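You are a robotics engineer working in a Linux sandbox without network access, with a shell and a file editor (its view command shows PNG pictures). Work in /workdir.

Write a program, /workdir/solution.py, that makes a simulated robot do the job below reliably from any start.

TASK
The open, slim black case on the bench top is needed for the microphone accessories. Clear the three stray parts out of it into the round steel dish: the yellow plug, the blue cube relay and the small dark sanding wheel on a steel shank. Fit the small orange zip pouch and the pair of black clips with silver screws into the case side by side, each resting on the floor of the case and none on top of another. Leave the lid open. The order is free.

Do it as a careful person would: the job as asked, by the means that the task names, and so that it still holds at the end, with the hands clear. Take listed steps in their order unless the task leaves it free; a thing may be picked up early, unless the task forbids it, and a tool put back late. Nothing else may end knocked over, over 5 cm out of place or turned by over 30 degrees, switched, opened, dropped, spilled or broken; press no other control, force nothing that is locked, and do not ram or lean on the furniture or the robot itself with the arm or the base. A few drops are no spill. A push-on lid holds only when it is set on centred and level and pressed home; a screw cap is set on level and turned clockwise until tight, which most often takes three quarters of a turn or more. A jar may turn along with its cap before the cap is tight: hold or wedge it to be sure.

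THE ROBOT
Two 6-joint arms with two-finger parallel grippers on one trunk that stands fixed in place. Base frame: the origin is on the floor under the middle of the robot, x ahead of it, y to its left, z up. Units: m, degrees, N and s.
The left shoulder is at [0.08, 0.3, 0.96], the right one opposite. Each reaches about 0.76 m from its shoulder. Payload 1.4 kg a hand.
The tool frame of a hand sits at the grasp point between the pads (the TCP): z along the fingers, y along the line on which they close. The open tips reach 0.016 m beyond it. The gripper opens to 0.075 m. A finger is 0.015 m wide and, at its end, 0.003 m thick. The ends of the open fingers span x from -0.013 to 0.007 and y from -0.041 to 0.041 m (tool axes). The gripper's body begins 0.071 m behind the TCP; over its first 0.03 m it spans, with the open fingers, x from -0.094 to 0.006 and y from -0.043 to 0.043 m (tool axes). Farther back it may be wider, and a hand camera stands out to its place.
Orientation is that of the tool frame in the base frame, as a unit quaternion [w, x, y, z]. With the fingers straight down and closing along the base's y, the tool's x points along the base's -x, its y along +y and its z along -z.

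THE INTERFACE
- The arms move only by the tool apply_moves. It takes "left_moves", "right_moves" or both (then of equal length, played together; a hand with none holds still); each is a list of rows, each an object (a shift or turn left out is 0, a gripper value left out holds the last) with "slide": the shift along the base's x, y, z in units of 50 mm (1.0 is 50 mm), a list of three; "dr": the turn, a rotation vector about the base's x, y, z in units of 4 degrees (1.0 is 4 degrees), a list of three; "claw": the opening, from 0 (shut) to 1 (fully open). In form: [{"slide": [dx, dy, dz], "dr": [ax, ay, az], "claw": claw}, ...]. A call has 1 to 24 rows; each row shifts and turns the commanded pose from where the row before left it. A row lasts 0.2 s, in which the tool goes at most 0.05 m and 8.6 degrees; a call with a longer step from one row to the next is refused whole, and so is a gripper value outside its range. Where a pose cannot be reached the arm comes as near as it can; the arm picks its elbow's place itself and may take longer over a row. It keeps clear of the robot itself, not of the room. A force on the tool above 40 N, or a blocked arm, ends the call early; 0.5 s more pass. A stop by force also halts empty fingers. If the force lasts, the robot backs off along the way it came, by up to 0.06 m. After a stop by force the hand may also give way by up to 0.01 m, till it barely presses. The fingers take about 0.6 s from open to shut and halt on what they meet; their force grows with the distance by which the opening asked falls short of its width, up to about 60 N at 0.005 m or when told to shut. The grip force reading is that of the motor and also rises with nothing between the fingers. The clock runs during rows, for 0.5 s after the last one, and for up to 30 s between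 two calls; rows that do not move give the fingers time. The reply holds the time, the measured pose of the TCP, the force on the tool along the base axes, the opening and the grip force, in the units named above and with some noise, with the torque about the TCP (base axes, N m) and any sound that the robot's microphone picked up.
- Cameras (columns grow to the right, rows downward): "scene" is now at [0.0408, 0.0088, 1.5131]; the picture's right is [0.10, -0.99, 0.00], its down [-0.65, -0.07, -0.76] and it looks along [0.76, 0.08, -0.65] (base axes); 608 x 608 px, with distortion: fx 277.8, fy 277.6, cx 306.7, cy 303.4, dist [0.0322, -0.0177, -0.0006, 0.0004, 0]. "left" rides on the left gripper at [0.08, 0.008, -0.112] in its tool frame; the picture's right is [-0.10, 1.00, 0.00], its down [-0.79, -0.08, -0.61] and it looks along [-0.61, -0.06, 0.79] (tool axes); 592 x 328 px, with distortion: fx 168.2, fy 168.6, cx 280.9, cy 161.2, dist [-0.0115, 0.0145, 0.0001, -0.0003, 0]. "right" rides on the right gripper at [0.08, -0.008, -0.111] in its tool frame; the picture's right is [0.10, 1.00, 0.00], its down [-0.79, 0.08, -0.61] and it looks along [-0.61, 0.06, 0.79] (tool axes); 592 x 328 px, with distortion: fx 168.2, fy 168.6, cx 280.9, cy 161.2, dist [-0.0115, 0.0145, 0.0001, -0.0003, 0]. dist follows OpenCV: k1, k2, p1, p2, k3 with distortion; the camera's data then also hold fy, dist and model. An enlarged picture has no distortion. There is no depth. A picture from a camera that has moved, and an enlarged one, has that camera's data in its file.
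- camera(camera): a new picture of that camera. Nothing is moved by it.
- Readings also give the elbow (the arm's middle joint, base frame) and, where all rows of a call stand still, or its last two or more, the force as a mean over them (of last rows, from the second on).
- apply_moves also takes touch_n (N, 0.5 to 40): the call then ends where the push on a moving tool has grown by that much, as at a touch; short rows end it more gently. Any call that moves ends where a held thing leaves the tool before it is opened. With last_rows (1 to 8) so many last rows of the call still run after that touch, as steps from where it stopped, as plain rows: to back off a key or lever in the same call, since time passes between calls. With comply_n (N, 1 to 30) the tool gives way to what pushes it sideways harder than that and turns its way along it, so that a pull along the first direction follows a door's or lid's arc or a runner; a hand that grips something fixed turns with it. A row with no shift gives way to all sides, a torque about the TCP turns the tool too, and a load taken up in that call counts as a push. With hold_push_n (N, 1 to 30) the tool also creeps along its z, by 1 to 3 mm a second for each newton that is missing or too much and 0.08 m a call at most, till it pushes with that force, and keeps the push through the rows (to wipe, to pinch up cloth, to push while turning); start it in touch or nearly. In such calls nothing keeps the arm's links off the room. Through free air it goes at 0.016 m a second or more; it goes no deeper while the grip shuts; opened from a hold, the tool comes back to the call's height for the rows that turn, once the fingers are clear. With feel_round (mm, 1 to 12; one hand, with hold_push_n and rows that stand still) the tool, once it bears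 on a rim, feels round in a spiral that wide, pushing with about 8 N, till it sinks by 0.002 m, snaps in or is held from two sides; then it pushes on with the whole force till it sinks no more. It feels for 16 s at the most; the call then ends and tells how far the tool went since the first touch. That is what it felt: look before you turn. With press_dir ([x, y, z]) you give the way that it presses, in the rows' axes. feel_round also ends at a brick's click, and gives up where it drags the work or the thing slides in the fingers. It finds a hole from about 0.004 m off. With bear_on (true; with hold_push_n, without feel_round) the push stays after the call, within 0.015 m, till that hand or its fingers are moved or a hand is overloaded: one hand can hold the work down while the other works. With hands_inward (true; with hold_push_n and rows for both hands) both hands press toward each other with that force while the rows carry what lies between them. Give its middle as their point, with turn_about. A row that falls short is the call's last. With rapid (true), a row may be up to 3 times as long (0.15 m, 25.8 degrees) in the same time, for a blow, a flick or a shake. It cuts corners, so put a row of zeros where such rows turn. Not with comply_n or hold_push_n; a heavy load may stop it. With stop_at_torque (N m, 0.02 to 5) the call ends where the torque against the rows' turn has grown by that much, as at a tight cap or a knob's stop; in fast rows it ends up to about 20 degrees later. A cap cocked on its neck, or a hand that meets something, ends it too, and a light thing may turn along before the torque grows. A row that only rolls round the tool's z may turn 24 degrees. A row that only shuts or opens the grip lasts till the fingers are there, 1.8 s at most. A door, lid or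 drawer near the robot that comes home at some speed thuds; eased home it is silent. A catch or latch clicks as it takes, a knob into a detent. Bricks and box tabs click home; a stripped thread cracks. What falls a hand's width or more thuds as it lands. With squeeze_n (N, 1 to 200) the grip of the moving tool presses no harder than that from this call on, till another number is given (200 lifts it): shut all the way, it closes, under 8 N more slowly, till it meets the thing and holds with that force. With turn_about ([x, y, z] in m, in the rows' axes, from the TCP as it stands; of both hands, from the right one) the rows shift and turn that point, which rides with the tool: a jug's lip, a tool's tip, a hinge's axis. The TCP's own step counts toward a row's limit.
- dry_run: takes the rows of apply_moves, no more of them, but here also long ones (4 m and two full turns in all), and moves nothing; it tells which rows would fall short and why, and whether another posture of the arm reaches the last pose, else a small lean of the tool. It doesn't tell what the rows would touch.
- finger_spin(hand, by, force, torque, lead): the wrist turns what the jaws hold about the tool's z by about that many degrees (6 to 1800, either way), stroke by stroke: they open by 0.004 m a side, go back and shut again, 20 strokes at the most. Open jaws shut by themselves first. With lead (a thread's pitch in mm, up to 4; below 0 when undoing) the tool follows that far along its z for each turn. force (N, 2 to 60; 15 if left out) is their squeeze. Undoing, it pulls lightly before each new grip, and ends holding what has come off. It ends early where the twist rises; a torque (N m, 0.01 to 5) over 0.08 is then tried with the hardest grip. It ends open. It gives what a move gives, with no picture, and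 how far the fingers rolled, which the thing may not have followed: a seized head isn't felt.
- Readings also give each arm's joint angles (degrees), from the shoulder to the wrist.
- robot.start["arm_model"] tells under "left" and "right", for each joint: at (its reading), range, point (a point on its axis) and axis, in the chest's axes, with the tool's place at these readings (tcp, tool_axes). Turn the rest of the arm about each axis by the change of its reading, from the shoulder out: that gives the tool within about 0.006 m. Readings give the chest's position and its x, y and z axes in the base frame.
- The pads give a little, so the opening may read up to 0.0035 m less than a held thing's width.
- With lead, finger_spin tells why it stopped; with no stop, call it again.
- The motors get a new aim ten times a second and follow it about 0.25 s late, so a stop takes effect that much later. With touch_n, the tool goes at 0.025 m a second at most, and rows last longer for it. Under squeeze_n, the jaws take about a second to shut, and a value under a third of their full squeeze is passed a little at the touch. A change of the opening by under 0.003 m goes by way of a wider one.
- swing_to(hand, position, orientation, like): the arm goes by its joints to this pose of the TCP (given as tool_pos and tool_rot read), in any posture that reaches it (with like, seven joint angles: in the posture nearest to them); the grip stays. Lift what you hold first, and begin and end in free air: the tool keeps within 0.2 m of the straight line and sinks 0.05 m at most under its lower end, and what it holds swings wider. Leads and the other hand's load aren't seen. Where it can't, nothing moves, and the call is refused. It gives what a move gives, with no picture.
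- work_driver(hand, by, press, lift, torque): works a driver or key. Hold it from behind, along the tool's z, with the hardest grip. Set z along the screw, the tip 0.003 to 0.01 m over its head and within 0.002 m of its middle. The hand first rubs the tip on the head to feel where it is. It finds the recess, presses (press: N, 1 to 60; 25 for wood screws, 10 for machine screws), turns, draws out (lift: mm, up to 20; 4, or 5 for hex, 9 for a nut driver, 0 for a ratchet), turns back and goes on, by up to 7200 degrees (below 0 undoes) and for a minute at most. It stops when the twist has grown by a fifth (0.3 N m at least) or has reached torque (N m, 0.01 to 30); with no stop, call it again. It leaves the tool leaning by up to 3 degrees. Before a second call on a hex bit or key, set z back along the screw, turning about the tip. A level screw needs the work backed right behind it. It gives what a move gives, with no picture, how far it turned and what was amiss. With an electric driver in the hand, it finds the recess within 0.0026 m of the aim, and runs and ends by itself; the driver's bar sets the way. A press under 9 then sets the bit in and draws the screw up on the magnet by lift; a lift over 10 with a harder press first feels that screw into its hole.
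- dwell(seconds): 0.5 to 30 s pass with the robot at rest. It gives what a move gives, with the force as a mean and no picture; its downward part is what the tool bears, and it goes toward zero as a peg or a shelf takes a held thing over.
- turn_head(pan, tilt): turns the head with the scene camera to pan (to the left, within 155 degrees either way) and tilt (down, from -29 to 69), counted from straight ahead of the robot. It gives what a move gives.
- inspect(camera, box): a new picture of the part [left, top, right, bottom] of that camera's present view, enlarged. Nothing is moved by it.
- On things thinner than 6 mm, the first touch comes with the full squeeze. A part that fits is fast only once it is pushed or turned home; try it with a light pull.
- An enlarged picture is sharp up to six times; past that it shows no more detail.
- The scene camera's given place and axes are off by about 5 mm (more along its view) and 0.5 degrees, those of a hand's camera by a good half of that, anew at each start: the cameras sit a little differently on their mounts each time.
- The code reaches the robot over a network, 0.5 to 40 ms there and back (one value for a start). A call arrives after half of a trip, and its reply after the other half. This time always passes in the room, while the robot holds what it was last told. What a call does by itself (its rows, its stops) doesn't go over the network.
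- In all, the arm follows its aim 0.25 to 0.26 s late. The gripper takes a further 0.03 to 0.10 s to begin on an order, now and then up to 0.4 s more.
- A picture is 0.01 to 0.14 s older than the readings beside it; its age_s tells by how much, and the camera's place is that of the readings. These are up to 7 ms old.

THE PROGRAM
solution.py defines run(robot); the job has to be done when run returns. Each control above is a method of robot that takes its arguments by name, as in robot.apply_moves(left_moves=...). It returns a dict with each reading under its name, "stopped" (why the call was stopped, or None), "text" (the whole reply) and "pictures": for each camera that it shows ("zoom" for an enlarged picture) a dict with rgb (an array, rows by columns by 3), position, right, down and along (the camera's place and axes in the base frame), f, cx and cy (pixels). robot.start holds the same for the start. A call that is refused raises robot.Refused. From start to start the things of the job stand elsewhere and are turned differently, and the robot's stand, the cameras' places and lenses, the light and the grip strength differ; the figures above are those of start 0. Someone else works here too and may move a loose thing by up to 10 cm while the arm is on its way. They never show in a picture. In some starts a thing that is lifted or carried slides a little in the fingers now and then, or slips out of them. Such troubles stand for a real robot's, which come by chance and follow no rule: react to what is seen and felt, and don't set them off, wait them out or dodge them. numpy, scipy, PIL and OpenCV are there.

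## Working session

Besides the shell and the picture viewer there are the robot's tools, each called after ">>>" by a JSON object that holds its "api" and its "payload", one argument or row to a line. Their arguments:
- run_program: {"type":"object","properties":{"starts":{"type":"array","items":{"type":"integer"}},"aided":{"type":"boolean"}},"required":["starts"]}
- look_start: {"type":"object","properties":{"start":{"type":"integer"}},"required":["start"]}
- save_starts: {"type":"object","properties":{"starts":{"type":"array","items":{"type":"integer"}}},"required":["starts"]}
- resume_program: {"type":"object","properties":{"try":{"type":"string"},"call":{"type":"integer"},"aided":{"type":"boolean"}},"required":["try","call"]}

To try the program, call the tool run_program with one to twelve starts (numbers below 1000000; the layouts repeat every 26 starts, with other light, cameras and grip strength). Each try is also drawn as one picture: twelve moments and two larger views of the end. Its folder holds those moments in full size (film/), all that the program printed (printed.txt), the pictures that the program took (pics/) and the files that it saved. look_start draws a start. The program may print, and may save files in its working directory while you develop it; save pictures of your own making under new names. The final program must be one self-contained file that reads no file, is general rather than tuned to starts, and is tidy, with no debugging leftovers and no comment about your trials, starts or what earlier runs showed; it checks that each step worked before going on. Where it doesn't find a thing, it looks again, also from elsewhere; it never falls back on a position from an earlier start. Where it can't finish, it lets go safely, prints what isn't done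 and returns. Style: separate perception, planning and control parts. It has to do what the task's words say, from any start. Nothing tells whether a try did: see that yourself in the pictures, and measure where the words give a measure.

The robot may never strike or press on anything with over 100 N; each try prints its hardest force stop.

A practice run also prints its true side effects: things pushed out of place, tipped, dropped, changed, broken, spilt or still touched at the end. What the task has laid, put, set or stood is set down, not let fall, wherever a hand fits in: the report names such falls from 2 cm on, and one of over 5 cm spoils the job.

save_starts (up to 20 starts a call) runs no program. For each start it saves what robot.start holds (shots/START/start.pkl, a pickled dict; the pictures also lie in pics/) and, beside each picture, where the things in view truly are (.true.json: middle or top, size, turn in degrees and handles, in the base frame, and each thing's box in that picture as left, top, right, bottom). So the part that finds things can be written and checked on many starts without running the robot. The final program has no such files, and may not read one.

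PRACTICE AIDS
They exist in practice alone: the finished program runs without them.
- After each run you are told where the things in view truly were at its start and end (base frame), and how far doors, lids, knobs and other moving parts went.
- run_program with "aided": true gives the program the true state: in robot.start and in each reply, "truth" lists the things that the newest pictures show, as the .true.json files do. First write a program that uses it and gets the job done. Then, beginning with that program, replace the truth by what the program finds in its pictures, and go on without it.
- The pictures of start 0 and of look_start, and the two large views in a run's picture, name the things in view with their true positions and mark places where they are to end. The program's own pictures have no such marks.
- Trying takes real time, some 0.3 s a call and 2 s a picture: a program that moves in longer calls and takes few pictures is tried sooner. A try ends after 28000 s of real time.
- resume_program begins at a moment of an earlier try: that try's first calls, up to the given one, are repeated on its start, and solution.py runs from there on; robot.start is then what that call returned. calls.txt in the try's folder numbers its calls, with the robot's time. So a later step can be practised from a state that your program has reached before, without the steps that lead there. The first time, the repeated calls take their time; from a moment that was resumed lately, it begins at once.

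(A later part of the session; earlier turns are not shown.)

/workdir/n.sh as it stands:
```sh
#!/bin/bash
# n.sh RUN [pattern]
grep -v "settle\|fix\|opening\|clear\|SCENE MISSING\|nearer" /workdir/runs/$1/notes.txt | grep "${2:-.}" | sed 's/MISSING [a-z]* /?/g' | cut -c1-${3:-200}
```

>>> {"api": "run_program", "payload": {
  "starts": [3,4,6,8,12,16],
  "aided": true
}}

```text
start 3: the program ran to its end; ended at 469 s after 265 calls; force stops 0; side effects: none; picture: runs/019_start3/film.png
truly, at the start (base frame, m): flap wheel middle [0.62, 0.171, 0.864], turned -93.0 degrees; steel parts dish middle [0.513, -0.004, 0.861], turned 177.0 degrees; relay middle [0.629, 0.239, 0.867], turned -93.0 degrees; power connector middle [0.632, 0.293, 0.861], turned -93.0 degrees; zip pouch middle [0.51, 0.34, 0.851], turned 159.0 degrees; microphone case top [0.654, 0.247, 0.854], turned -94.0 degrees; microphone clip middle [0.506, 0.164, 0.853], turned -59.0 degrees; microphone clip middle [0.511, 0.246, 0.853], turned -45.0 degrees; microphone case middle [0.654, 0.247, 0.855], turned -94.0 degrees; borescope case right catch middle [0.553, 0.538, 0.873], turned to -0.0 degrees (shut 0.0, open 85.0); tool case middle [0.589, -0.455, 0.655], turned -88.0 degrees; microphone case lid middle [0.744, 0.24, 0.929], turned to 99.8 degrees (shut 0.0, open 100.0); tool case middle [0.589, -0.455, 0.615], turned -89.0 degrees; tool case middle [0.589, -0.455, 0.575], turned -90.0 degrees; zip pouch middle [0.6, -0.255, 0.54], turned -90.0 degrees; parts box middle [0.59, -0.07, 0.615], turned -92.0 degrees
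truly, at the end (base frame, m): flap wheel middle [0.509, -0.027, 0.864], turned -108.0 degrees; steel parts dish middle [0.513, -0.004, 0.861], turned 177.0 degrees; relay middle [0.549, -0.016, 0.868], turned -150.0 degrees; power connector middle [0.52, 0.027, 0.861], turned -175.0 degrees; zip pouch middle [0.654, 0.214, 0.865], turned 123.0 degrees; microphone case top [0.654, 0.246, 0.854], turned -94.0 degrees; microphone clip middle [0.662, 0.341, 0.867], turned 6.0 degrees; microphone clip middle [0.659, 0.296, 0.867], turned 5.0 degrees; borescope case right catch middle [0.553, 0.538, 0.873], turned to -0.0 degrees (shut 0.0, open 85.0); borescope case left catch middle [0.553, 0.682, 0.873], turned to -0.0 degrees (shut 0.0, open 85.0)
truly, parts that move: borescope case right catch turns from 0 (shut) to 85 (open) degrees: -0 at the start, -0 to -0 on the way, -0 at the end; microphone case lid turns from 0 (shut) to 100 (open) degrees: 99.8 at the start, 99.7 to 99.9 on the way, 99.9 at the end; borescope case left catch turns from 0 (shut) to 85 (open) degrees: -0 at the start, -0 to -0 on the way, -0 at the end; borescope case lid turns from 0 (shut) to 108 (open) degrees: 108 at the start, 108 to 108 on the way, 108 at the end
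The job is done.

start 4: the program ran to its end; ended at 480 s after 288 calls; force stops 0; side effects: pouch tipped; picture: runs/019_start4/film.png
truly, at the start (base frame, m): flap wheel middle [0.64, 0.123, 0.865], turned -90.0 degrees; steel parts dish middle [0.606, -0.058, 0.861], turned 7.0 degrees; relay middle [0.64, 0.19, 0.867], turned -90.0 degrees; power connector middle [0.64, 0.245, 0.861], turned -90.0 degrees; zip pouch middle [0.542, 0.323, 0.851], turned 97.0 degrees; microphone case top [0.665, 0.2, 0.854], turned -91.0 degrees; microphone clip middle [0.503, 0.082, 0.853], turned -176.0 degrees; microphone clip middle [0.493, 0.22, 0.853], turned -153.0 degrees; borescope case right catch middle [0.553, 0.488, 0.873], turned to -0.0 degrees (shut 0.0, open 85.0); microphone case middle [0.665, 0.2, 0.855], turned -91.0 degrees; tool case middle [0.589, -0.505, 0.655], turned -88.0 degrees; borescope case left catch middle [0.553, 0.632, 0.873], turned to -0.0 degrees (shut 0.0, open 85.0); microphone case lid middle [0.755, 0.198, 0.929], turned to 100.0 degrees (shut 0.0, open 100.0); parts box middle [0.59, -0.12, 0.615], turned -92.0 degrees; tool case middle [0.589, -0.505, 0.615], turned -89.0 degrees; zip pouch middle [0.6, -0.305, 0.54], turned -90.0 degrees
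truly, at the end (base frame, m): flap wheel middle [0.633, -0.066, 0.864], turned 46.0 degrees; steel parts dish middle [0.606, -0.058, 0.861], turned 8.0 degrees; relay middle [0.597, -0.079, 0.872], turned 46.0 degrees; power connector middle [0.587, -0.029, 0.861], turned -145.0 degrees; zip pouch middle [0.66, 0.259, 0.874], turned -82.0 degrees; microphone case top [0.665, 0.201, 0.854], turned -91.0 degrees; microphone clip middle [0.653, 0.149, 0.867], turned -3.0 degrees; microphone clip middle [0.663, 0.103, 0.867], turned 170.0 degrees; borescope case right catch middle [0.553, 0.488, 0.873], turned to -0.0 degrees (shut 0.0, open 85.0); borescope case left catch middle [0.553, 0.632, 0.873], turned to -0.0 degrees (shut 0.0, open 85.0)
truly, parts that move: borescope case right catch turns from 0 (shut) to 85 (open) degrees: -0 at the start, -0 to -0 on the way, -0 at the end; borescope case left catch turns from 0 (shut) to 85 (open) degrees: -0 at the start, -0 to -0 on the way, -0 at the end; microphone case lid turns from 0 (shut) to 100 (open) degrees: 100 at the start, 100 to 100 on the way, 100 at the end; borescope case lid turns from 0 (shut) to 108 (open) degrees: 108 at the start, 108 to 108 on the way, 108 at the end
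Not done: the blue relay was laid in the dish but cannot be seen there.

start 6: the program ran to its end; ended at 617 s after 337 calls; force stops 0; side effects: pouch was dropped, not set down; picture: runs/019_start6/film.png
truly, at the start (base frame, m): flap wheel middle [0.64, 0.173, 0.865], turned -90.0 degrees; steel parts dish middle [0.593, -0.043, 0.861], turned 134.0 degrees; relay middle [0.64, 0.24, 0.867], turned -90.0 degrees; power connector middle [0.64, 0.295, 0.861], turned -90.0 degrees; zip pouch middle [0.516, 0.374, 0.851], turned 43.0 degrees; microphone case top [0.665, 0.25, 0.854], turned -91.0 degrees; microphone clip middle [0.553, 0.126, 0.853], turned 15.0 degrees; microphone clip middle [0.54, 0.21, 0.853], turned -1.0 degrees; microphone case middle [0.665, 0.25, 0.855], turned -91.0 degrees; borescope case right catch middle [0.553, 0.538, 0.873], turned to -0.0 degrees (shut 0.0, open 85.0); tool case middle [0.589, -0.455, 0.655], turned -88.0 degrees; tool case middle [0.589, -0.455, 0.615], turned -89.0 degrees; microphone case lid middle [0.755, 0.248, 0.929], turned to 100.0 degrees (shut 0.0, open 100.0); tool case middle [0.589, -0.455, 0.575], turned -90.0 degrees; zip pouch middle [0.6, -0.255, 0.54], turned -90.0 degrees; parts box middle [0.59, -0.07, 0.615], turned -92.0 degrees
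truly, at the end (base frame, m): flap wheel middle [0.581, -0.063, 0.864], turned -125.0 degrees; steel parts dish middle [0.593, -0.043, 0.861], turned 134.0 degrees; relay middle [0.578, -0.017, 0.867], turned -145.0 degrees; power connector middle [0.615, -0.046, 0.861], turned -120.0 degrees; zip pouch middle [0.621, 0.256, 0.865], turned 93.0 degrees; microphone case top [0.646, 0.248, 0.854], turned -90.0 degrees; microphone clip middle [0.669, 0.328, 0.867], turned 81.0 degrees; microphone clip middle [0.648, 0.167, 0.867], turned -175.0 degrees; borescope case right catch middle [0.553, 0.538, 0.873], turned to -0.0 degrees (shut 0.0, open 85.0); borescope case left catch middle [0.553, 0.682, 0.873], turned to -0.0 degrees (shut 0.0, open 85.0)
truly, parts that move: borescope case right catch turns from 0 (shut) to 85 (open) degrees: -0 at the start, -0 to -0 on the way, -0 at the end; microphone case lid turns from 0 (shut) to 100 (open) degrees: 100 at the start, 99.7 to 100 on the way, 100 at the end; borescope case left catch turns from 0 (shut) to 85 (open) degrees: -0 at the start, -0 to -0 on the way, -0 at the end; borescope case lid turns from 0 (shut) to 108 (open) degrees: 108 at the start, 108 to 108 on the way, 108 at the end
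The job is done.

start 8: the program ran to its end; ended at 1724 s after 609 calls; force stops 0; side effects: mic clip on the floor; pouch on the floor; mic case was pushed out of place; mic case lid was changed; picture: runs/019_start8/film.png
truly, at the start (base frame, m): flap wheel middle [0.64, 0.123, 0.865], turned -90.0 degrees; steel parts dish middle [0.546, -0.169, 0.861], turned 175.0 degrees; relay middle [0.64, 0.19, 0.867], turned -90.0 degrees; power connector middle [0.64, 0.245, 0.861], turned -90.0 degrees; zip pouch middle [0.539, 0.295, 0.851], turned 129.0 degrees; microphone case top [0.665, 0.2, 0.854], turned -91.0 degrees; microphone clip middle [0.548, 0.083, 0.853], turned -107.0 degrees; microphone clip middle [0.49, 0.183, 0.853], turned -9.0 degrees; borescope case right catch middle [0.553, 0.488, 0.873], turned to -0.0 degrees (shut 0.0, open 85.0); microphone case middle [0.665, 0.2, 0.855], turned -91.0 degrees; tool case middle [0.589, -0.505, 0.655], turned -88.0 degrees; borescope case left catch middle [0.553, 0.632, 0.873], turned to -0.0 degrees (shut 0.0, open 85.0); microphone case lid middle [0.755, 0.198, 0.929], turned to 100.0 degrees (shut 0.0, open 100.0); parts box middle [0.59, -0.12, 0.615], turned -92.0 degrees; tool case middle [0.589, -0.505, 0.615], turned -89.0 degrees; zip pouch middle [0.6, -0.305, 0.54], turned -90.0 degrees
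truly, at the end (base frame, m): flap wheel middle [0.57, -0.158, 0.864], turned -84.0 degrees; steel parts dish middle [0.545, -0.169, 0.861], turned 173.0 degrees; relay middle [0.534, -0.145, 0.867], turned -128.0 degrees; power connector middle [0.481, 0.017, 0.847], turned 128.0 degrees; zip pouch middle [0.346, 0.211, 0.011], turned -20.0 degrees; microphone case top [0.611, 0.051, 0.862], turned -139.0 degrees; microphone clip middle [0.686, 0.086, 0.87], turned 155.0 degrees; borescope case right catch middle [0.553, 0.488, 0.873], turned to -0.0 degrees (shut 0.0, open 85.0); borescope case left catch middle [0.553, 0.632, 0.873], turned to -0.0 degrees (shut 0.0, open 85.0)
truly, parts that move: borescope case right catch turns from 0 (shut) to 85 (open) degrees: -0 at the start, -0 to -0 on the way, -0 at the end; borescope case left catch turns from 0 (shut) to 85 (open) degrees: -0 at the start, -0 to -0 on the way, -0 at the end; microphone case lid turns from 0 (shut) to 100 (open) degrees: 100 at the start, 88.5 to 100 on the way, 89.1 at the end
Not done: the orange pouch was not found; the black clip was not found; the yellow plug does not lie on the floor of the dish; the case is not back in its place.

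start 12: the program ran to its end; ended at 484 s after 313 calls; force stops 0; side effects: pouch tipped; picture: runs/019_start12/film.png
truly, at the start (base frame, m): flap wheel middle [0.64, 0.173, 0.865], turned -90.0 degrees; steel parts dish middle [0.608, -0.101, 0.861], turned 11.0 degrees; relay middle [0.64, 0.24, 0.867], turned -90.0 degrees; power connector middle [0.64, 0.295, 0.861], turned -90.0 degrees; zip pouch middle [0.5, 0.362, 0.851], turned 93.0 degrees; microphone case top [0.665, 0.25, 0.854], turned -91.0 degrees; microphone clip middle [0.492, 0.157, 0.853], turned -12.0 degrees; microphone clip middle [0.468, 0.233, 0.853], turned -88.0 degrees; microphone case middle [0.665, 0.25, 0.855], turned -91.0 degrees; borescope case right catch middle [0.553, 0.538, 0.873], turned to -0.0 degrees (shut 0.0, open 85.0); tool case middle [0.589, -0.455, 0.655], turned -88.0 degrees; microphone case lid middle [0.755, 0.248, 0.929], turned to 100.0 degrees (shut 0.0, open 100.0); tool case middle [0.589, -0.455, 0.615], turned -89.0 degrees; tool case middle [0.589, -0.455, 0.575], turned -90.0 degrees; zip pouch middle [0.6, -0.255, 0.54], turned -90.0 degrees; parts box middle [0.59, -0.07, 0.615], turned -92.0 degrees
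truly, at the end (base frame, m): flap wheel middle [0.624, -0.077, 0.864], turned -14.0 degrees; steel parts dish middle [0.608, -0.101, 0.861], turned 11.0 degrees; relay middle [0.574, -0.098, 0.867], turned -123.0 degrees; power connector middle [0.63, -0.124, 0.861], turned -171.0 degrees; zip pouch middle [0.666, 0.314, 0.874], turned 55.0 degrees; microphone case top [0.666, 0.25, 0.854], turned -91.0 degrees; microphone clip middle [0.664, 0.242, 0.867], turned 2.0 degrees; microphone clip middle [0.664, 0.191, 0.867], turned 1.0 degrees; borescope case right catch middle [0.553, 0.538, 0.873], turned to -0.0 degrees (shut 0.0, open 85.0); borescope case left catch middle [0.553, 0.682, 0.873], turned to -0.0 degrees (shut 0.0, open 85.0)
truly, parts that move: borescope case right catch turns from 0 (shut) to 85 (open) degrees: -0 at the start, -0 to -0 on the way, -0 at the end; microphone case lid turns from 0 (shut) to 100 (open) degrees: 100 at the start, 100 to 100 on the way, 100 at the end; borescope case left catch turns from 0 (shut) to 85 (open) degrees: -0 at the start, -0 to -0 on the way, -0 at the end; borescope case lid turns from 0 (shut) to 108 (open) degrees: 108 at the start, 108 to 108 on the way, 108 at the end
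The job is done.

start 16: the program ran to its end; ended at 520 s after 300 calls; force stops 0; side effects: pouch tipped; picture: runs/019_start16/film.png
truly, at the start (base frame, m): flap wheel middle [0.64, 0.123, 0.865], turned -90.0 degrees; steel parts dish middle [0.591, -0.076, 0.861], turned -61.0 degrees; relay middle [0.64, 0.19, 0.867], turned -90.0 degrees; power connector middle [0.64, 0.245, 0.861], turned -90.0 degrees; zip pouch middle [0.502, 0.328, 0.851], turned 87.0 degrees; microphone case top [0.665, 0.2, 0.854], turned -91.0 degrees; microphone clip middle [0.492, 0.097, 0.853], turned 60.0 degrees; microphone clip middle [0.521, 0.183, 0.853], turned -21.0 degrees; borescope case right catch middle [0.553, 0.488, 0.873], turned to -0.0 degrees (shut 0.0, open 85.0); microphone case middle [0.665, 0.2, 0.855], turned -91.0 degrees; tool case middle [0.589, -0.505, 0.655], turned -88.0 degrees; borescope case left catch middle [0.553, 0.632, 0.873], turned to -0.0 degrees (shut 0.0, open 85.0); microphone case lid middle [0.755, 0.198, 0.929], turned to 100.0 degrees (shut 0.0, open 100.0); parts box middle [0.59, -0.12, 0.615], turned -92.0 degrees; tool case middle [0.589, -0.505, 0.615], turned -89.0 degrees; zip pouch middle [0.6, -0.305, 0.54], turned -90.0 degrees
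truly, at the end (base frame, m): flap wheel middle [0.603, -0.059, 0.864], turned 35.0 degrees; steel parts dish middle [0.591, -0.076, 0.861], turned -61.0 degrees; relay middle [0.563, -0.062, 0.868], turned -132.0 degrees; power connector middle [0.587, -0.101, 0.861], turned -150.0 degrees; zip pouch middle [0.654, 0.251, 0.874], turned -109.0 degrees; microphone case top [0.665, 0.2, 0.854], turned -91.0 degrees; microphone clip middle [0.663, 0.164, 0.867], turned -178.0 degrees; microphone clip middle [0.665, 0.112, 0.867], turned 0.0 degrees; borescope case right catch middle [0.553, 0.488, 0.873], turned to -0.0 degrees (shut 0.0, open 85.0); borescope case left catch middle [0.553, 0.632, 0.873], turned to -0.0 degrees (shut 0.0, open 85.0)
truly, parts that move: borescope case right catch turns from 0 (shut) to 85 (open) degrees: -0 at the start, -0 to -0 on the way, -0 at the end; borescope case left catch turns from 0 (shut) to 85 (open) degrees: -0 at the start, -0 to -0 on the way, -0 at the end; microphone case lid turns from 0 (shut) to 100 (open) degrees: 100 at the start, 100 to 100 on the way, 100 at the end; borescope case lid turns from 0 (shut) to 108 (open) degrees: 108 at the start, 108 to 108 on the way, 108 at the end
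The job is done.
```

```bash
cd /workdir && cp final_a.py solution.py; ./n.sh 019_start8 "." 210 | grep -v LOOK | head -120
```

```text
[5] LIFT 5.999999999999998
[7] SCENE case:b(674,208,-92)0.58 dish:b(550,-163,0)0.87 plug:c(649,254,-91)0.62 relay:c(649,197,-1)0.56 wheel:c(649,130,-89)0.61 pouch:b(547,303,128)0.72 clip:b(555,89,-108)0.68 clip:b(498,190,-8)0.64
[21] PLAN relay>dish(545,-147) l 1.3+2.9 [b0 t40 w28|b1 t46]
[49] SCENE wheel:c(643,130,-90)0.61 relay:d(540,-146,-37)0.66
[49] PLAN pouch>bench(515,289) l 0.1+5.0 [b0 t5 w40|b-0 t5]
[76] SCENE pouch:b(516,293,92)0.63
[76] PLAN  clip>bench(516,109) l 1.0+3.8 [b10 t10 w26|b-1 t2]
[101] SCENE clip:b(517,108,86)0.71
[101] PLAN case>bench(625,208) l 2.7+1.9 [b-10 t18 w9|b-10 t18]
[122] SCENE case:b(626,209,-92)0.66 plug:c(602,256,-90)0.64 wheel:c(595,130,-91)0.60 pouch:b(516,291,92)0.63
[122] PLAN  plug>dish(578,-165) l 2.1+3.9 [b0 t40 w44|b5 t53]
[135] DROP yellow plug [592.3 135.8  29. ]
[140] SCENE clip:b(497,194,-5)0.65 plug:b(538,155,158)0.54
[140] PLAN wheel>bench(536,9) l 3.2+4.5 [b-10 t14 w22|b-18 t19]
[166] SCENE pouch:b(516,293,91)0.64 wheel:b(537,6,-137)0.63
[180] PLAN wheel>dish(578,-159) r 0.3+2.0 [b0 t25 w22|b-10 t24]
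[206] SCENE pouch:b(516,291,92)0.63 wheel:d(578,-158,-82)0.69
[206] PLAN  plug>bench(491,-38) l 6.7+4.5 [b-5 t40 w26|b-3 t39]
[214] SETBACK the fingers do not get to the yellow plug
[218] SCENE pouch:b(516,292,91)0.63 plug:b(538,153,-16)0.51
[218] PLAN  plug>bench(511,-19) l 3.3+5.1 [b10 t10 w44|b-8 t8]
[232] STOP [33.7  5.8] None None
[233]    SOUND heard thud, thud
[237]    again black clip [((0.0), 17)] 0.03 115
[238] STOP [24.8  4. ] None None
[239] STOP [24.1  2.8] None None
[239] SETBACK the yellow plug does not get down
[240] STOP [23.4  5.9] None None
[241] STOP [25.6  4.9] None None
[244]    again black clip [((0.02), 9)] 0.59 25
[244] SETBACK the black clip has moved
[246] STOP [20.1  2.9] None None
[249]    again black clip [((0.0), 11)] 0.07 94
[250] STOP [31.8  6.7] None None
[251] SETBACK the yellow plug does not get down
[253] STOP [23.8  5.1] None None
[257] STOP [26.1  1.9] None None
[258] STOP [24.6  4.4] None None
[258] SETBACK the yellow plug does not get down
[259] STOP [24.7  2.2] None None
[265] SCENE case:b(626,209,-92)0.00 dish:b(548,-163,0)0.32 clip:b(497,101,95)0.65 relay:d(536,-139,-37)0.18 pouch:b(516,292,91)0.00 clip:b(522,90,58)0.00 wheel:d(571,-151,-84)0.18 plug:b(480,16,150)0.58
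[274] SCENE case:b(757,-95,47)0.36
[274] PLAN  plug>bench(521,-285) r 0.2+5.3 [b0 t20 w26|b-0 t21]
[282]    again orange pouch [((0.0), 10), ((0.0), 8)] 0.09 133
[282]    again black clip [((0.01), 14)] 0.09 101
[283] STOP [26.6  3.7] None None
[283] SETBACK the fingers do not get to the yellow plug
[288] SCENE case:b(756,-85,41)0.19 wheel:d(572,-152,-86)0.16 plug:b(487,22,127)0.62
[298] PLAN  plug>dish(546,-201) r 1.1+1.4 [b10 t11 w26|b5 t9]
[306]    again orange pouch [((0.0), 6)] 0.09 133
[306]    again black clip [((0.0), 19)] 0.09 116
[308] STOP [23.3  1.2] None None
[309] STOP [25.   1.4] None None
[310] STOP [25.4  1.4] None None
[311] STOP [25.9  1.7] None None
[312] STOP [26.5  2.1] None None
[312] SETBACK the fingers do not get to the yellow plug
[317] SCENE case:b(756,-85,41)0.00 wheel:d(572,-152,-86)0.00 plug:b(486,23,127)0.61
[328] SCENE case:b(768,-135,39)0.17
[328] PLAN  plug>bench(526,-298) r 1.1+7.4 [b-10 t11 w26|b-0 t5]
[336]    again orange pouch [((0.0), 8), ((0.0), 4)] 0.09 181
[336]    again black clip [((0.0), 11)] 0.09 102
[336]    again yellow plug [((0.0), 11)] 0.0 483
[336] SETBACK the yellow plug is not to be seen
[340] SCENE case:b(768,-135,39)0.00 wheel:d(572,-151,-85)0.73 plug:b(482,27,130)0.35
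[349] SCENE case:b(607,31,-135)0.32
[349] PLAN  plug>dish(534,-189) r 1.2+3.4 [b-10 t10 w26|b2 t2]
[358]    again orange pouch [((0.0), 7), ((0.0), 5)] 0.08 133
[358]    again black clip [((0.01), 9)] 0.13 117
[358]    again yellow plug [((0.0), 8)] 0.0 480
[359] STOP [33.7  3.4] None None
[359] SETBACK the fingers do not get to the yellow plug
[364] SCENE case:b(624,57,-138)0.49 plug:b(487,23,-54)0.43
[373] PLAN pouch>case(614,61) l 0.8+1.5 [b0 t40 w40|b-7 t42]
[379]    again orange pouch [((0.0), 15), ((0.0), 9)] 0.0 607
[379] SETBACK the orange pouch is not to be seen
[392] PLAN pouch>case(582,16) l 0.6+1.3 [b0 t35 w40|b-7 t35]
[397]    again orange pouch [((0.0), 16), ((0.0), 15)] 0.0 607
[397]    again black clip [((0.0), 22)] 0.15 146
[401] SETBACK the fingers have missed the orange pouch
[417] FALLEN? orange pouch 0.14 [ 532.7 -141.3   52.9] [0.2 0.2 1. ]
[424] FALLEN orange pouch rim 0.04 [ 528.2 -136.8   57.3] [0.3 0.2 0.9]
[424] PLAN  clip>case(563,-8) l 4.7+0.5 [b5 t45 w26|b0 t46]
[430]    again black clip [((0.0), 22)] 0.21 132
[437] DROP black clip [540.6  40.5  29. ]
[453] FALLEN? orange pouch 0.17 [ 527.  -139.9   59.2] [0.2 0.3 0.9]
[460] FALLEN orange pouch rim 0.04 [ 528.2 -136.8   57.3] [0.3 0.2 0.9]
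[460] FALLEN? black clip 0.21 [ 510.4 -120.    58.7] [-0.  -0.5 -0.9]
[466] FALLEN black clip rim 0.12 [ 512.8 -121.2   57.7] [-0.2 -0.5 -0.8]
[466] SCENE clip:c(557,26,65U)0.33 clip:r(513,-121,-146U)0.12 ?pouch
[466] PLAN  clip>case(620,54) l 4.5+1.6 [b-23 t54 w26|b2 t37]
[473]    again case [((0.34), 17)] 0.33 37
[480] SETBACK the fingers have missed the black clip
[486] SCENE clip:c(551,27,-111)0.29 ?pouch ?clip
[497] FALLEN? orange pouch 0.14 [ 532.7 -141.3   52.4] [0.2 0.2 1. ]
[503] FALLEN orange pouch rim 0.05 [ 526.3 -138.9   59.9] [0.3 0.2 0.9]
[503] FALLEN? black clip 0.21 [535.2  17.2  47.5] [ 0.1  0.5 -0.9]
[510] FALLEN black clip rim 0.1 [539.2  19.   43. ] [-0.3 -0.5 -0.8]
[510] SCENE clip:r(539,19,-103U)0.10 ?pouch
[510] PLAN  clip>case(615,38) l 1.5+1.2 [b28 t35 w26|b-1 t41]
[522] STOP [24.9  4.6] None None
[528] STOP [25.2  4.5] None None
[529] SETBACK the black clip does not get down
[535] STOP [22.8  4.1] None None
[536] SETBACK the black clip does not get down
[542] STOP [22.7  3.5] None None
[543] SETBACK the black clip does not get down
[550] SETBACK the black clip does not get down
[557] SCENE clip:c(551,27,-111)0.00 ?pouch ?clip
[567] FALLEN? orange pouch 0.1 [ 537.9 -144.5   68.2] [-0.7  0.1  0.7]
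[575] FALLEN orange pouch rim 0.04 [ 587.9 -115.    86.5] [0.8 0.  0.6]
[575] FALLEN? black clip 0.27 [662.4 128.8  45.2] [ 0.5 -0.7 -0.5]
[583] FALLEN black clip rim 0.11 [657.6 128.2  45.8] [ 0.3 -0.5 -0.8]
[583] SCENE clip:c(679,105,131)0.33 clip:r(658,128,-67U)0.11 ?pouch
[583] PLAN  clip>case(551,1) l 0.4+1.0 [b28 t47 w26|b-1 t27]
[592] SETBACK the fingers have missed the black clip
[597] SCENE clip:c(690,88,150)0.37 ?pouch ?clip
[607] FALLEN? orange pouch 0.06 [ 639. -140.   40.] [-0.5  0.5  0.7]
[607] FALLEN orange pouch rim 0.06 [ 639. -140.   40.] [-0.5  0.5  0.7]
[609] cpu 1117 wall 3280 MB 856
```

View /workdir/runs/019_start8/film.png

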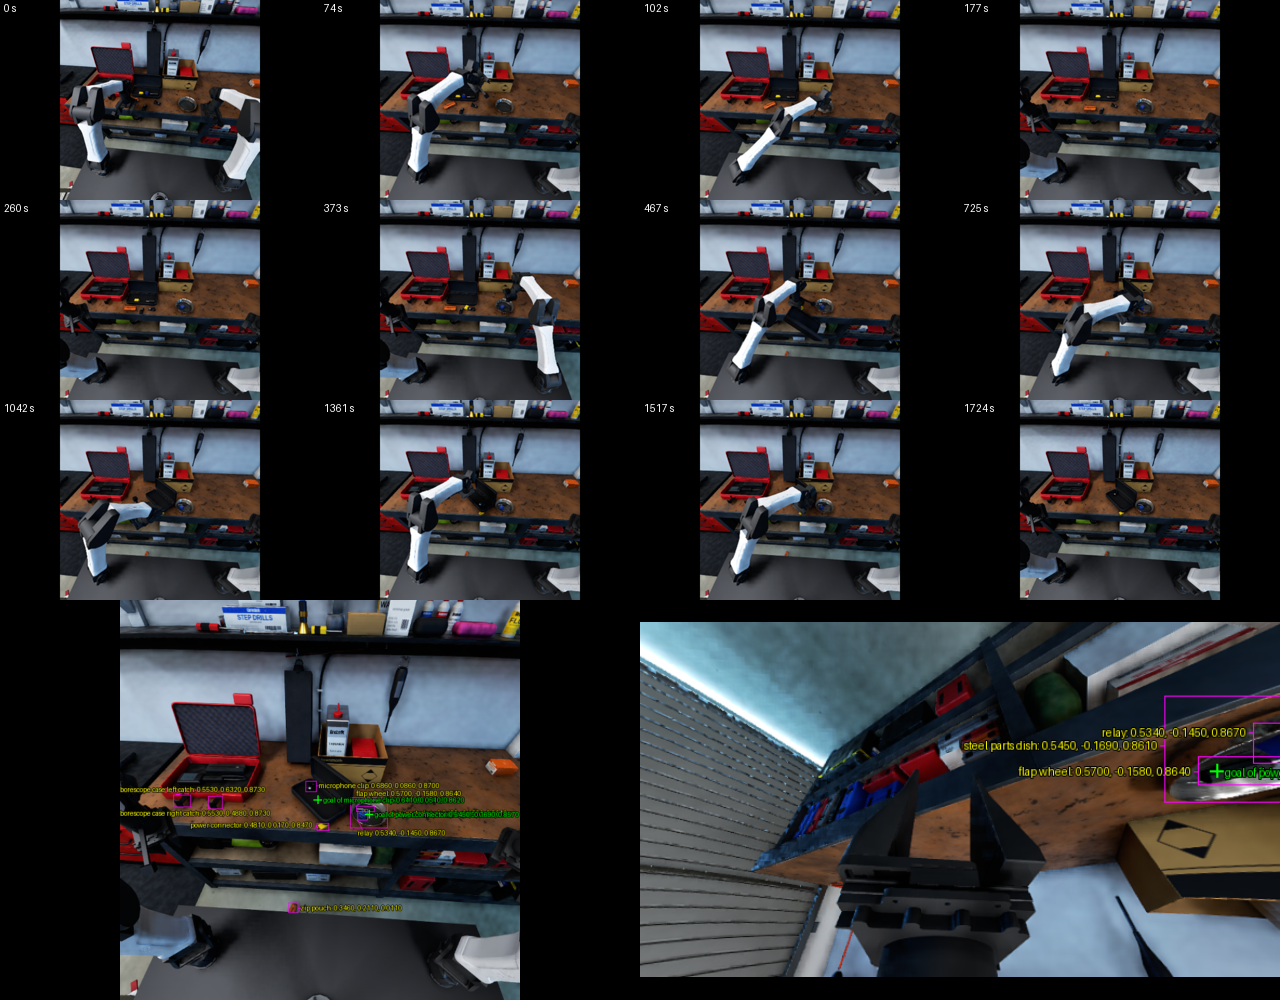

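```bash
cd /workdir && ls src && wc -l src/* && grep -n "" runs/019_start8/notes.txt | sed -n '1,5p' && grep -n "opening" runs/019_start8/notes.txt | cut -c1-200 | tail -30
```

```text
10_base.py
20_shapes.py
25_arm.py
30_view.py
40_find.py
45_scene.py
47_fallen.py
50_locate.py
60_room.py
70_plan.py
75_steps.py
80_control.py
90_job.py
   118 src/10_base.py
   228 src/20_shapes.py
    99 src/25_arm.py
   193 src/30_view.py
   148 src/40_find.py
   247 src/45_scene.py
    96 src/47_fallen.py
   158 src/50_locate.py
   149 src/60_room.py
   320 src/70_plan.py
   260 src/75_steps.py
   201 src/80_control.py
   316 src/90_job.py
  2533 total
1:[5] LIFT 5.999999999999998
2:[7] SCENE case:b(674,208,-92)0.58 dish:b(550,-163,0)0.87 plug:c(649,254,-91)0.62 relay:c(649,197,-1)0.56 wheel:c(649,130,-89)0.61 pouch:b(547,303,128)0.72 clip:b(555,89,-108)0.68 clip:b(498,190,-8)0.64
3:[15]    fix (([8.5, 1. , 1. ]), ([2. , 1.1, 0.9]))
4:[17]    fix (([ 2.5,  4.2, -0.4]), ([1.2, 0.5, 0.8]))
5:[19]    fix (([-1.1,  0.1, -0.8]), ([0.6, 0.4, 0.4]))
30:[71]    opening 36.6 of 40.0 27.5
38:[86]    opening 25.3 of 26.0 26.7
39:[87]    opening 25.3 of 26.0 26.4
43:[96]    opening 25.3 of 26.0 26.9
51:[114]    opening 9.1 of 9.0 35.6
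61:[132]    opening 35.4 of 44.0 27.3
62:[133]    opening 35.4 of 44.0 27.7
64:[136]    opening 70.1 of 44.0 0.0
71:[150]    opening 20.4 of 22.0 26.4
72:[151]    opening 20.4 of 22.0 27.0
76:[160]    opening 20.4 of 22.0 26.4
88:[191]    opening 19.6 of 22.0 27.8
89:[192]    opening 19.6 of 22.0 27.8
93:[201]    opening 19.6 of 22.0 27.7
109:[231]    opening 47.5 of 44.0 27.1
111:[232]    opening 45.6 of 44.0 26.2
120:[239]    opening 43.7 of 44.0 25.1
127:[244]    opening 43.7 of 44.0 27.6
135:[251]    opening 43.4 of 44.0 26.9
329:[401]    opening 0.1 of 40.0 44.0
355:[434]    opening 25.2 of 26.0 27.4
356:[435]    opening 25.2 of 26.0 28.1
358:[438]    opening 70.0 of 26.0 0.0
389:[480]    opening 0.6 of 26.0 0.1
417:[522]    opening 25.1 of 26.0 27.2
418:[523]    opening 25.0 of 26.0 26.8
424:[529]    opening 25.2 of 26.0 26.1
430:[536]    opening 25.2 of 26.0 25.9
436:[543]    opening 25.2 of 26.0 26.0
470:[592]    opening 0.2 of 26.0 0.1
```

```bash
cd /workdir && cat n.sh; cat dev/chk.py; cat build.py; cat dev/drop2.py
```

```text
#!/bin/bash
# n.sh RUN [pattern]
grep -v "settle\|fix\|opening\|clear\|SCENE MISSING\|nearer" /workdir/runs/$1/notes.txt | grep "${2:-.}" | sed 's/MISSING [a-z]* /?/g' | cut -c1-${3:-200}
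from common import *
ims=[]
for a in sys.argv[1:]:
    run,calls=a.split(':');calls=list(map(int,calls.split(',')))
    D={}
    for i,w,vs,sc in replay(run):
        if i in calls:
            D[i]=[]
            for v in (vs if w=='check' else vs[-1:]):
                v.rgb=v.rgb.copy();v.rgb[v.hidden&~grown(v.hidden,-1)]=(255,0,255)
                D[i].append(label(show(v,sc,.9,box=(30,80,1000,500)) if v.size[1]>1000 else show(v,sc,min(873/v.size[1],378/v.size[0])),f'{run} {i}'))
    ims+=sum(D.values(),[])
cv2.imwrite('/workdir/v/a.png',grid(ims,2))
import glob,sys
s=''.join(open(f).read() for f in sorted(glob.glob('/workdir/src/*.py')))
if 'final' in sys.argv: s=''.join(l for l in s.splitlines(True) if not l.rstrip().endswith('#dev'))
else: s+=open('/workdir/dev/hook.py').read()+''.join(open(f).read() for f in sys.argv[1:])
compile(s,'solution.py','exec');open('/workdir/solution.py','w').write(s);print(len(s.splitlines()),'lines')

ONE = (PLUG, RELAY, WHEEL)[np.random.default_rng().integers(3)]; _lay = Job.lay_down; DROPPED = {}
def _drop(self, arm, plan):
    key = plan.thing.kind.name
    if plan.laid.support == "bench" or DROPPED.get(key, 0) >= (1 if plan.thing.kind in (CLIP, POUCH, ONE) else 0): return _lay(self, arm, plan)
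    DROPPED[key] = DROPPED.get(key, 0) + 1
    way = replace(arm.mover, load=plan.load).way(self.room, arm.aim, plan.release.above_full)
    if way is None: return _lay(self, arm, plan)
    mid = (way @ plan.grip.in_hand)[:, :3, 3] * [1, 1, 0] + [0, 0, 0.029]
    ok = np.flatnonzero(self.room.sideways_distance(mid) < 0.5 * plan.thing.kind.radius)
    k = np.random.default_rng().choice(ok) if len(ok) else len(way) - 1
    arm.follow(way[:k + 1]); arm.open_to(0.07); note("DROP", key, mid[k] * 1e3)
    arm.move_straight(arm.mover.drawn_back(arm.pose, 0.03, 0.0))
    plan.release = Stop(arm.pose, 0.07, 0.0, arm.pose, arm.pose)
Job.lay_down = _drop
```

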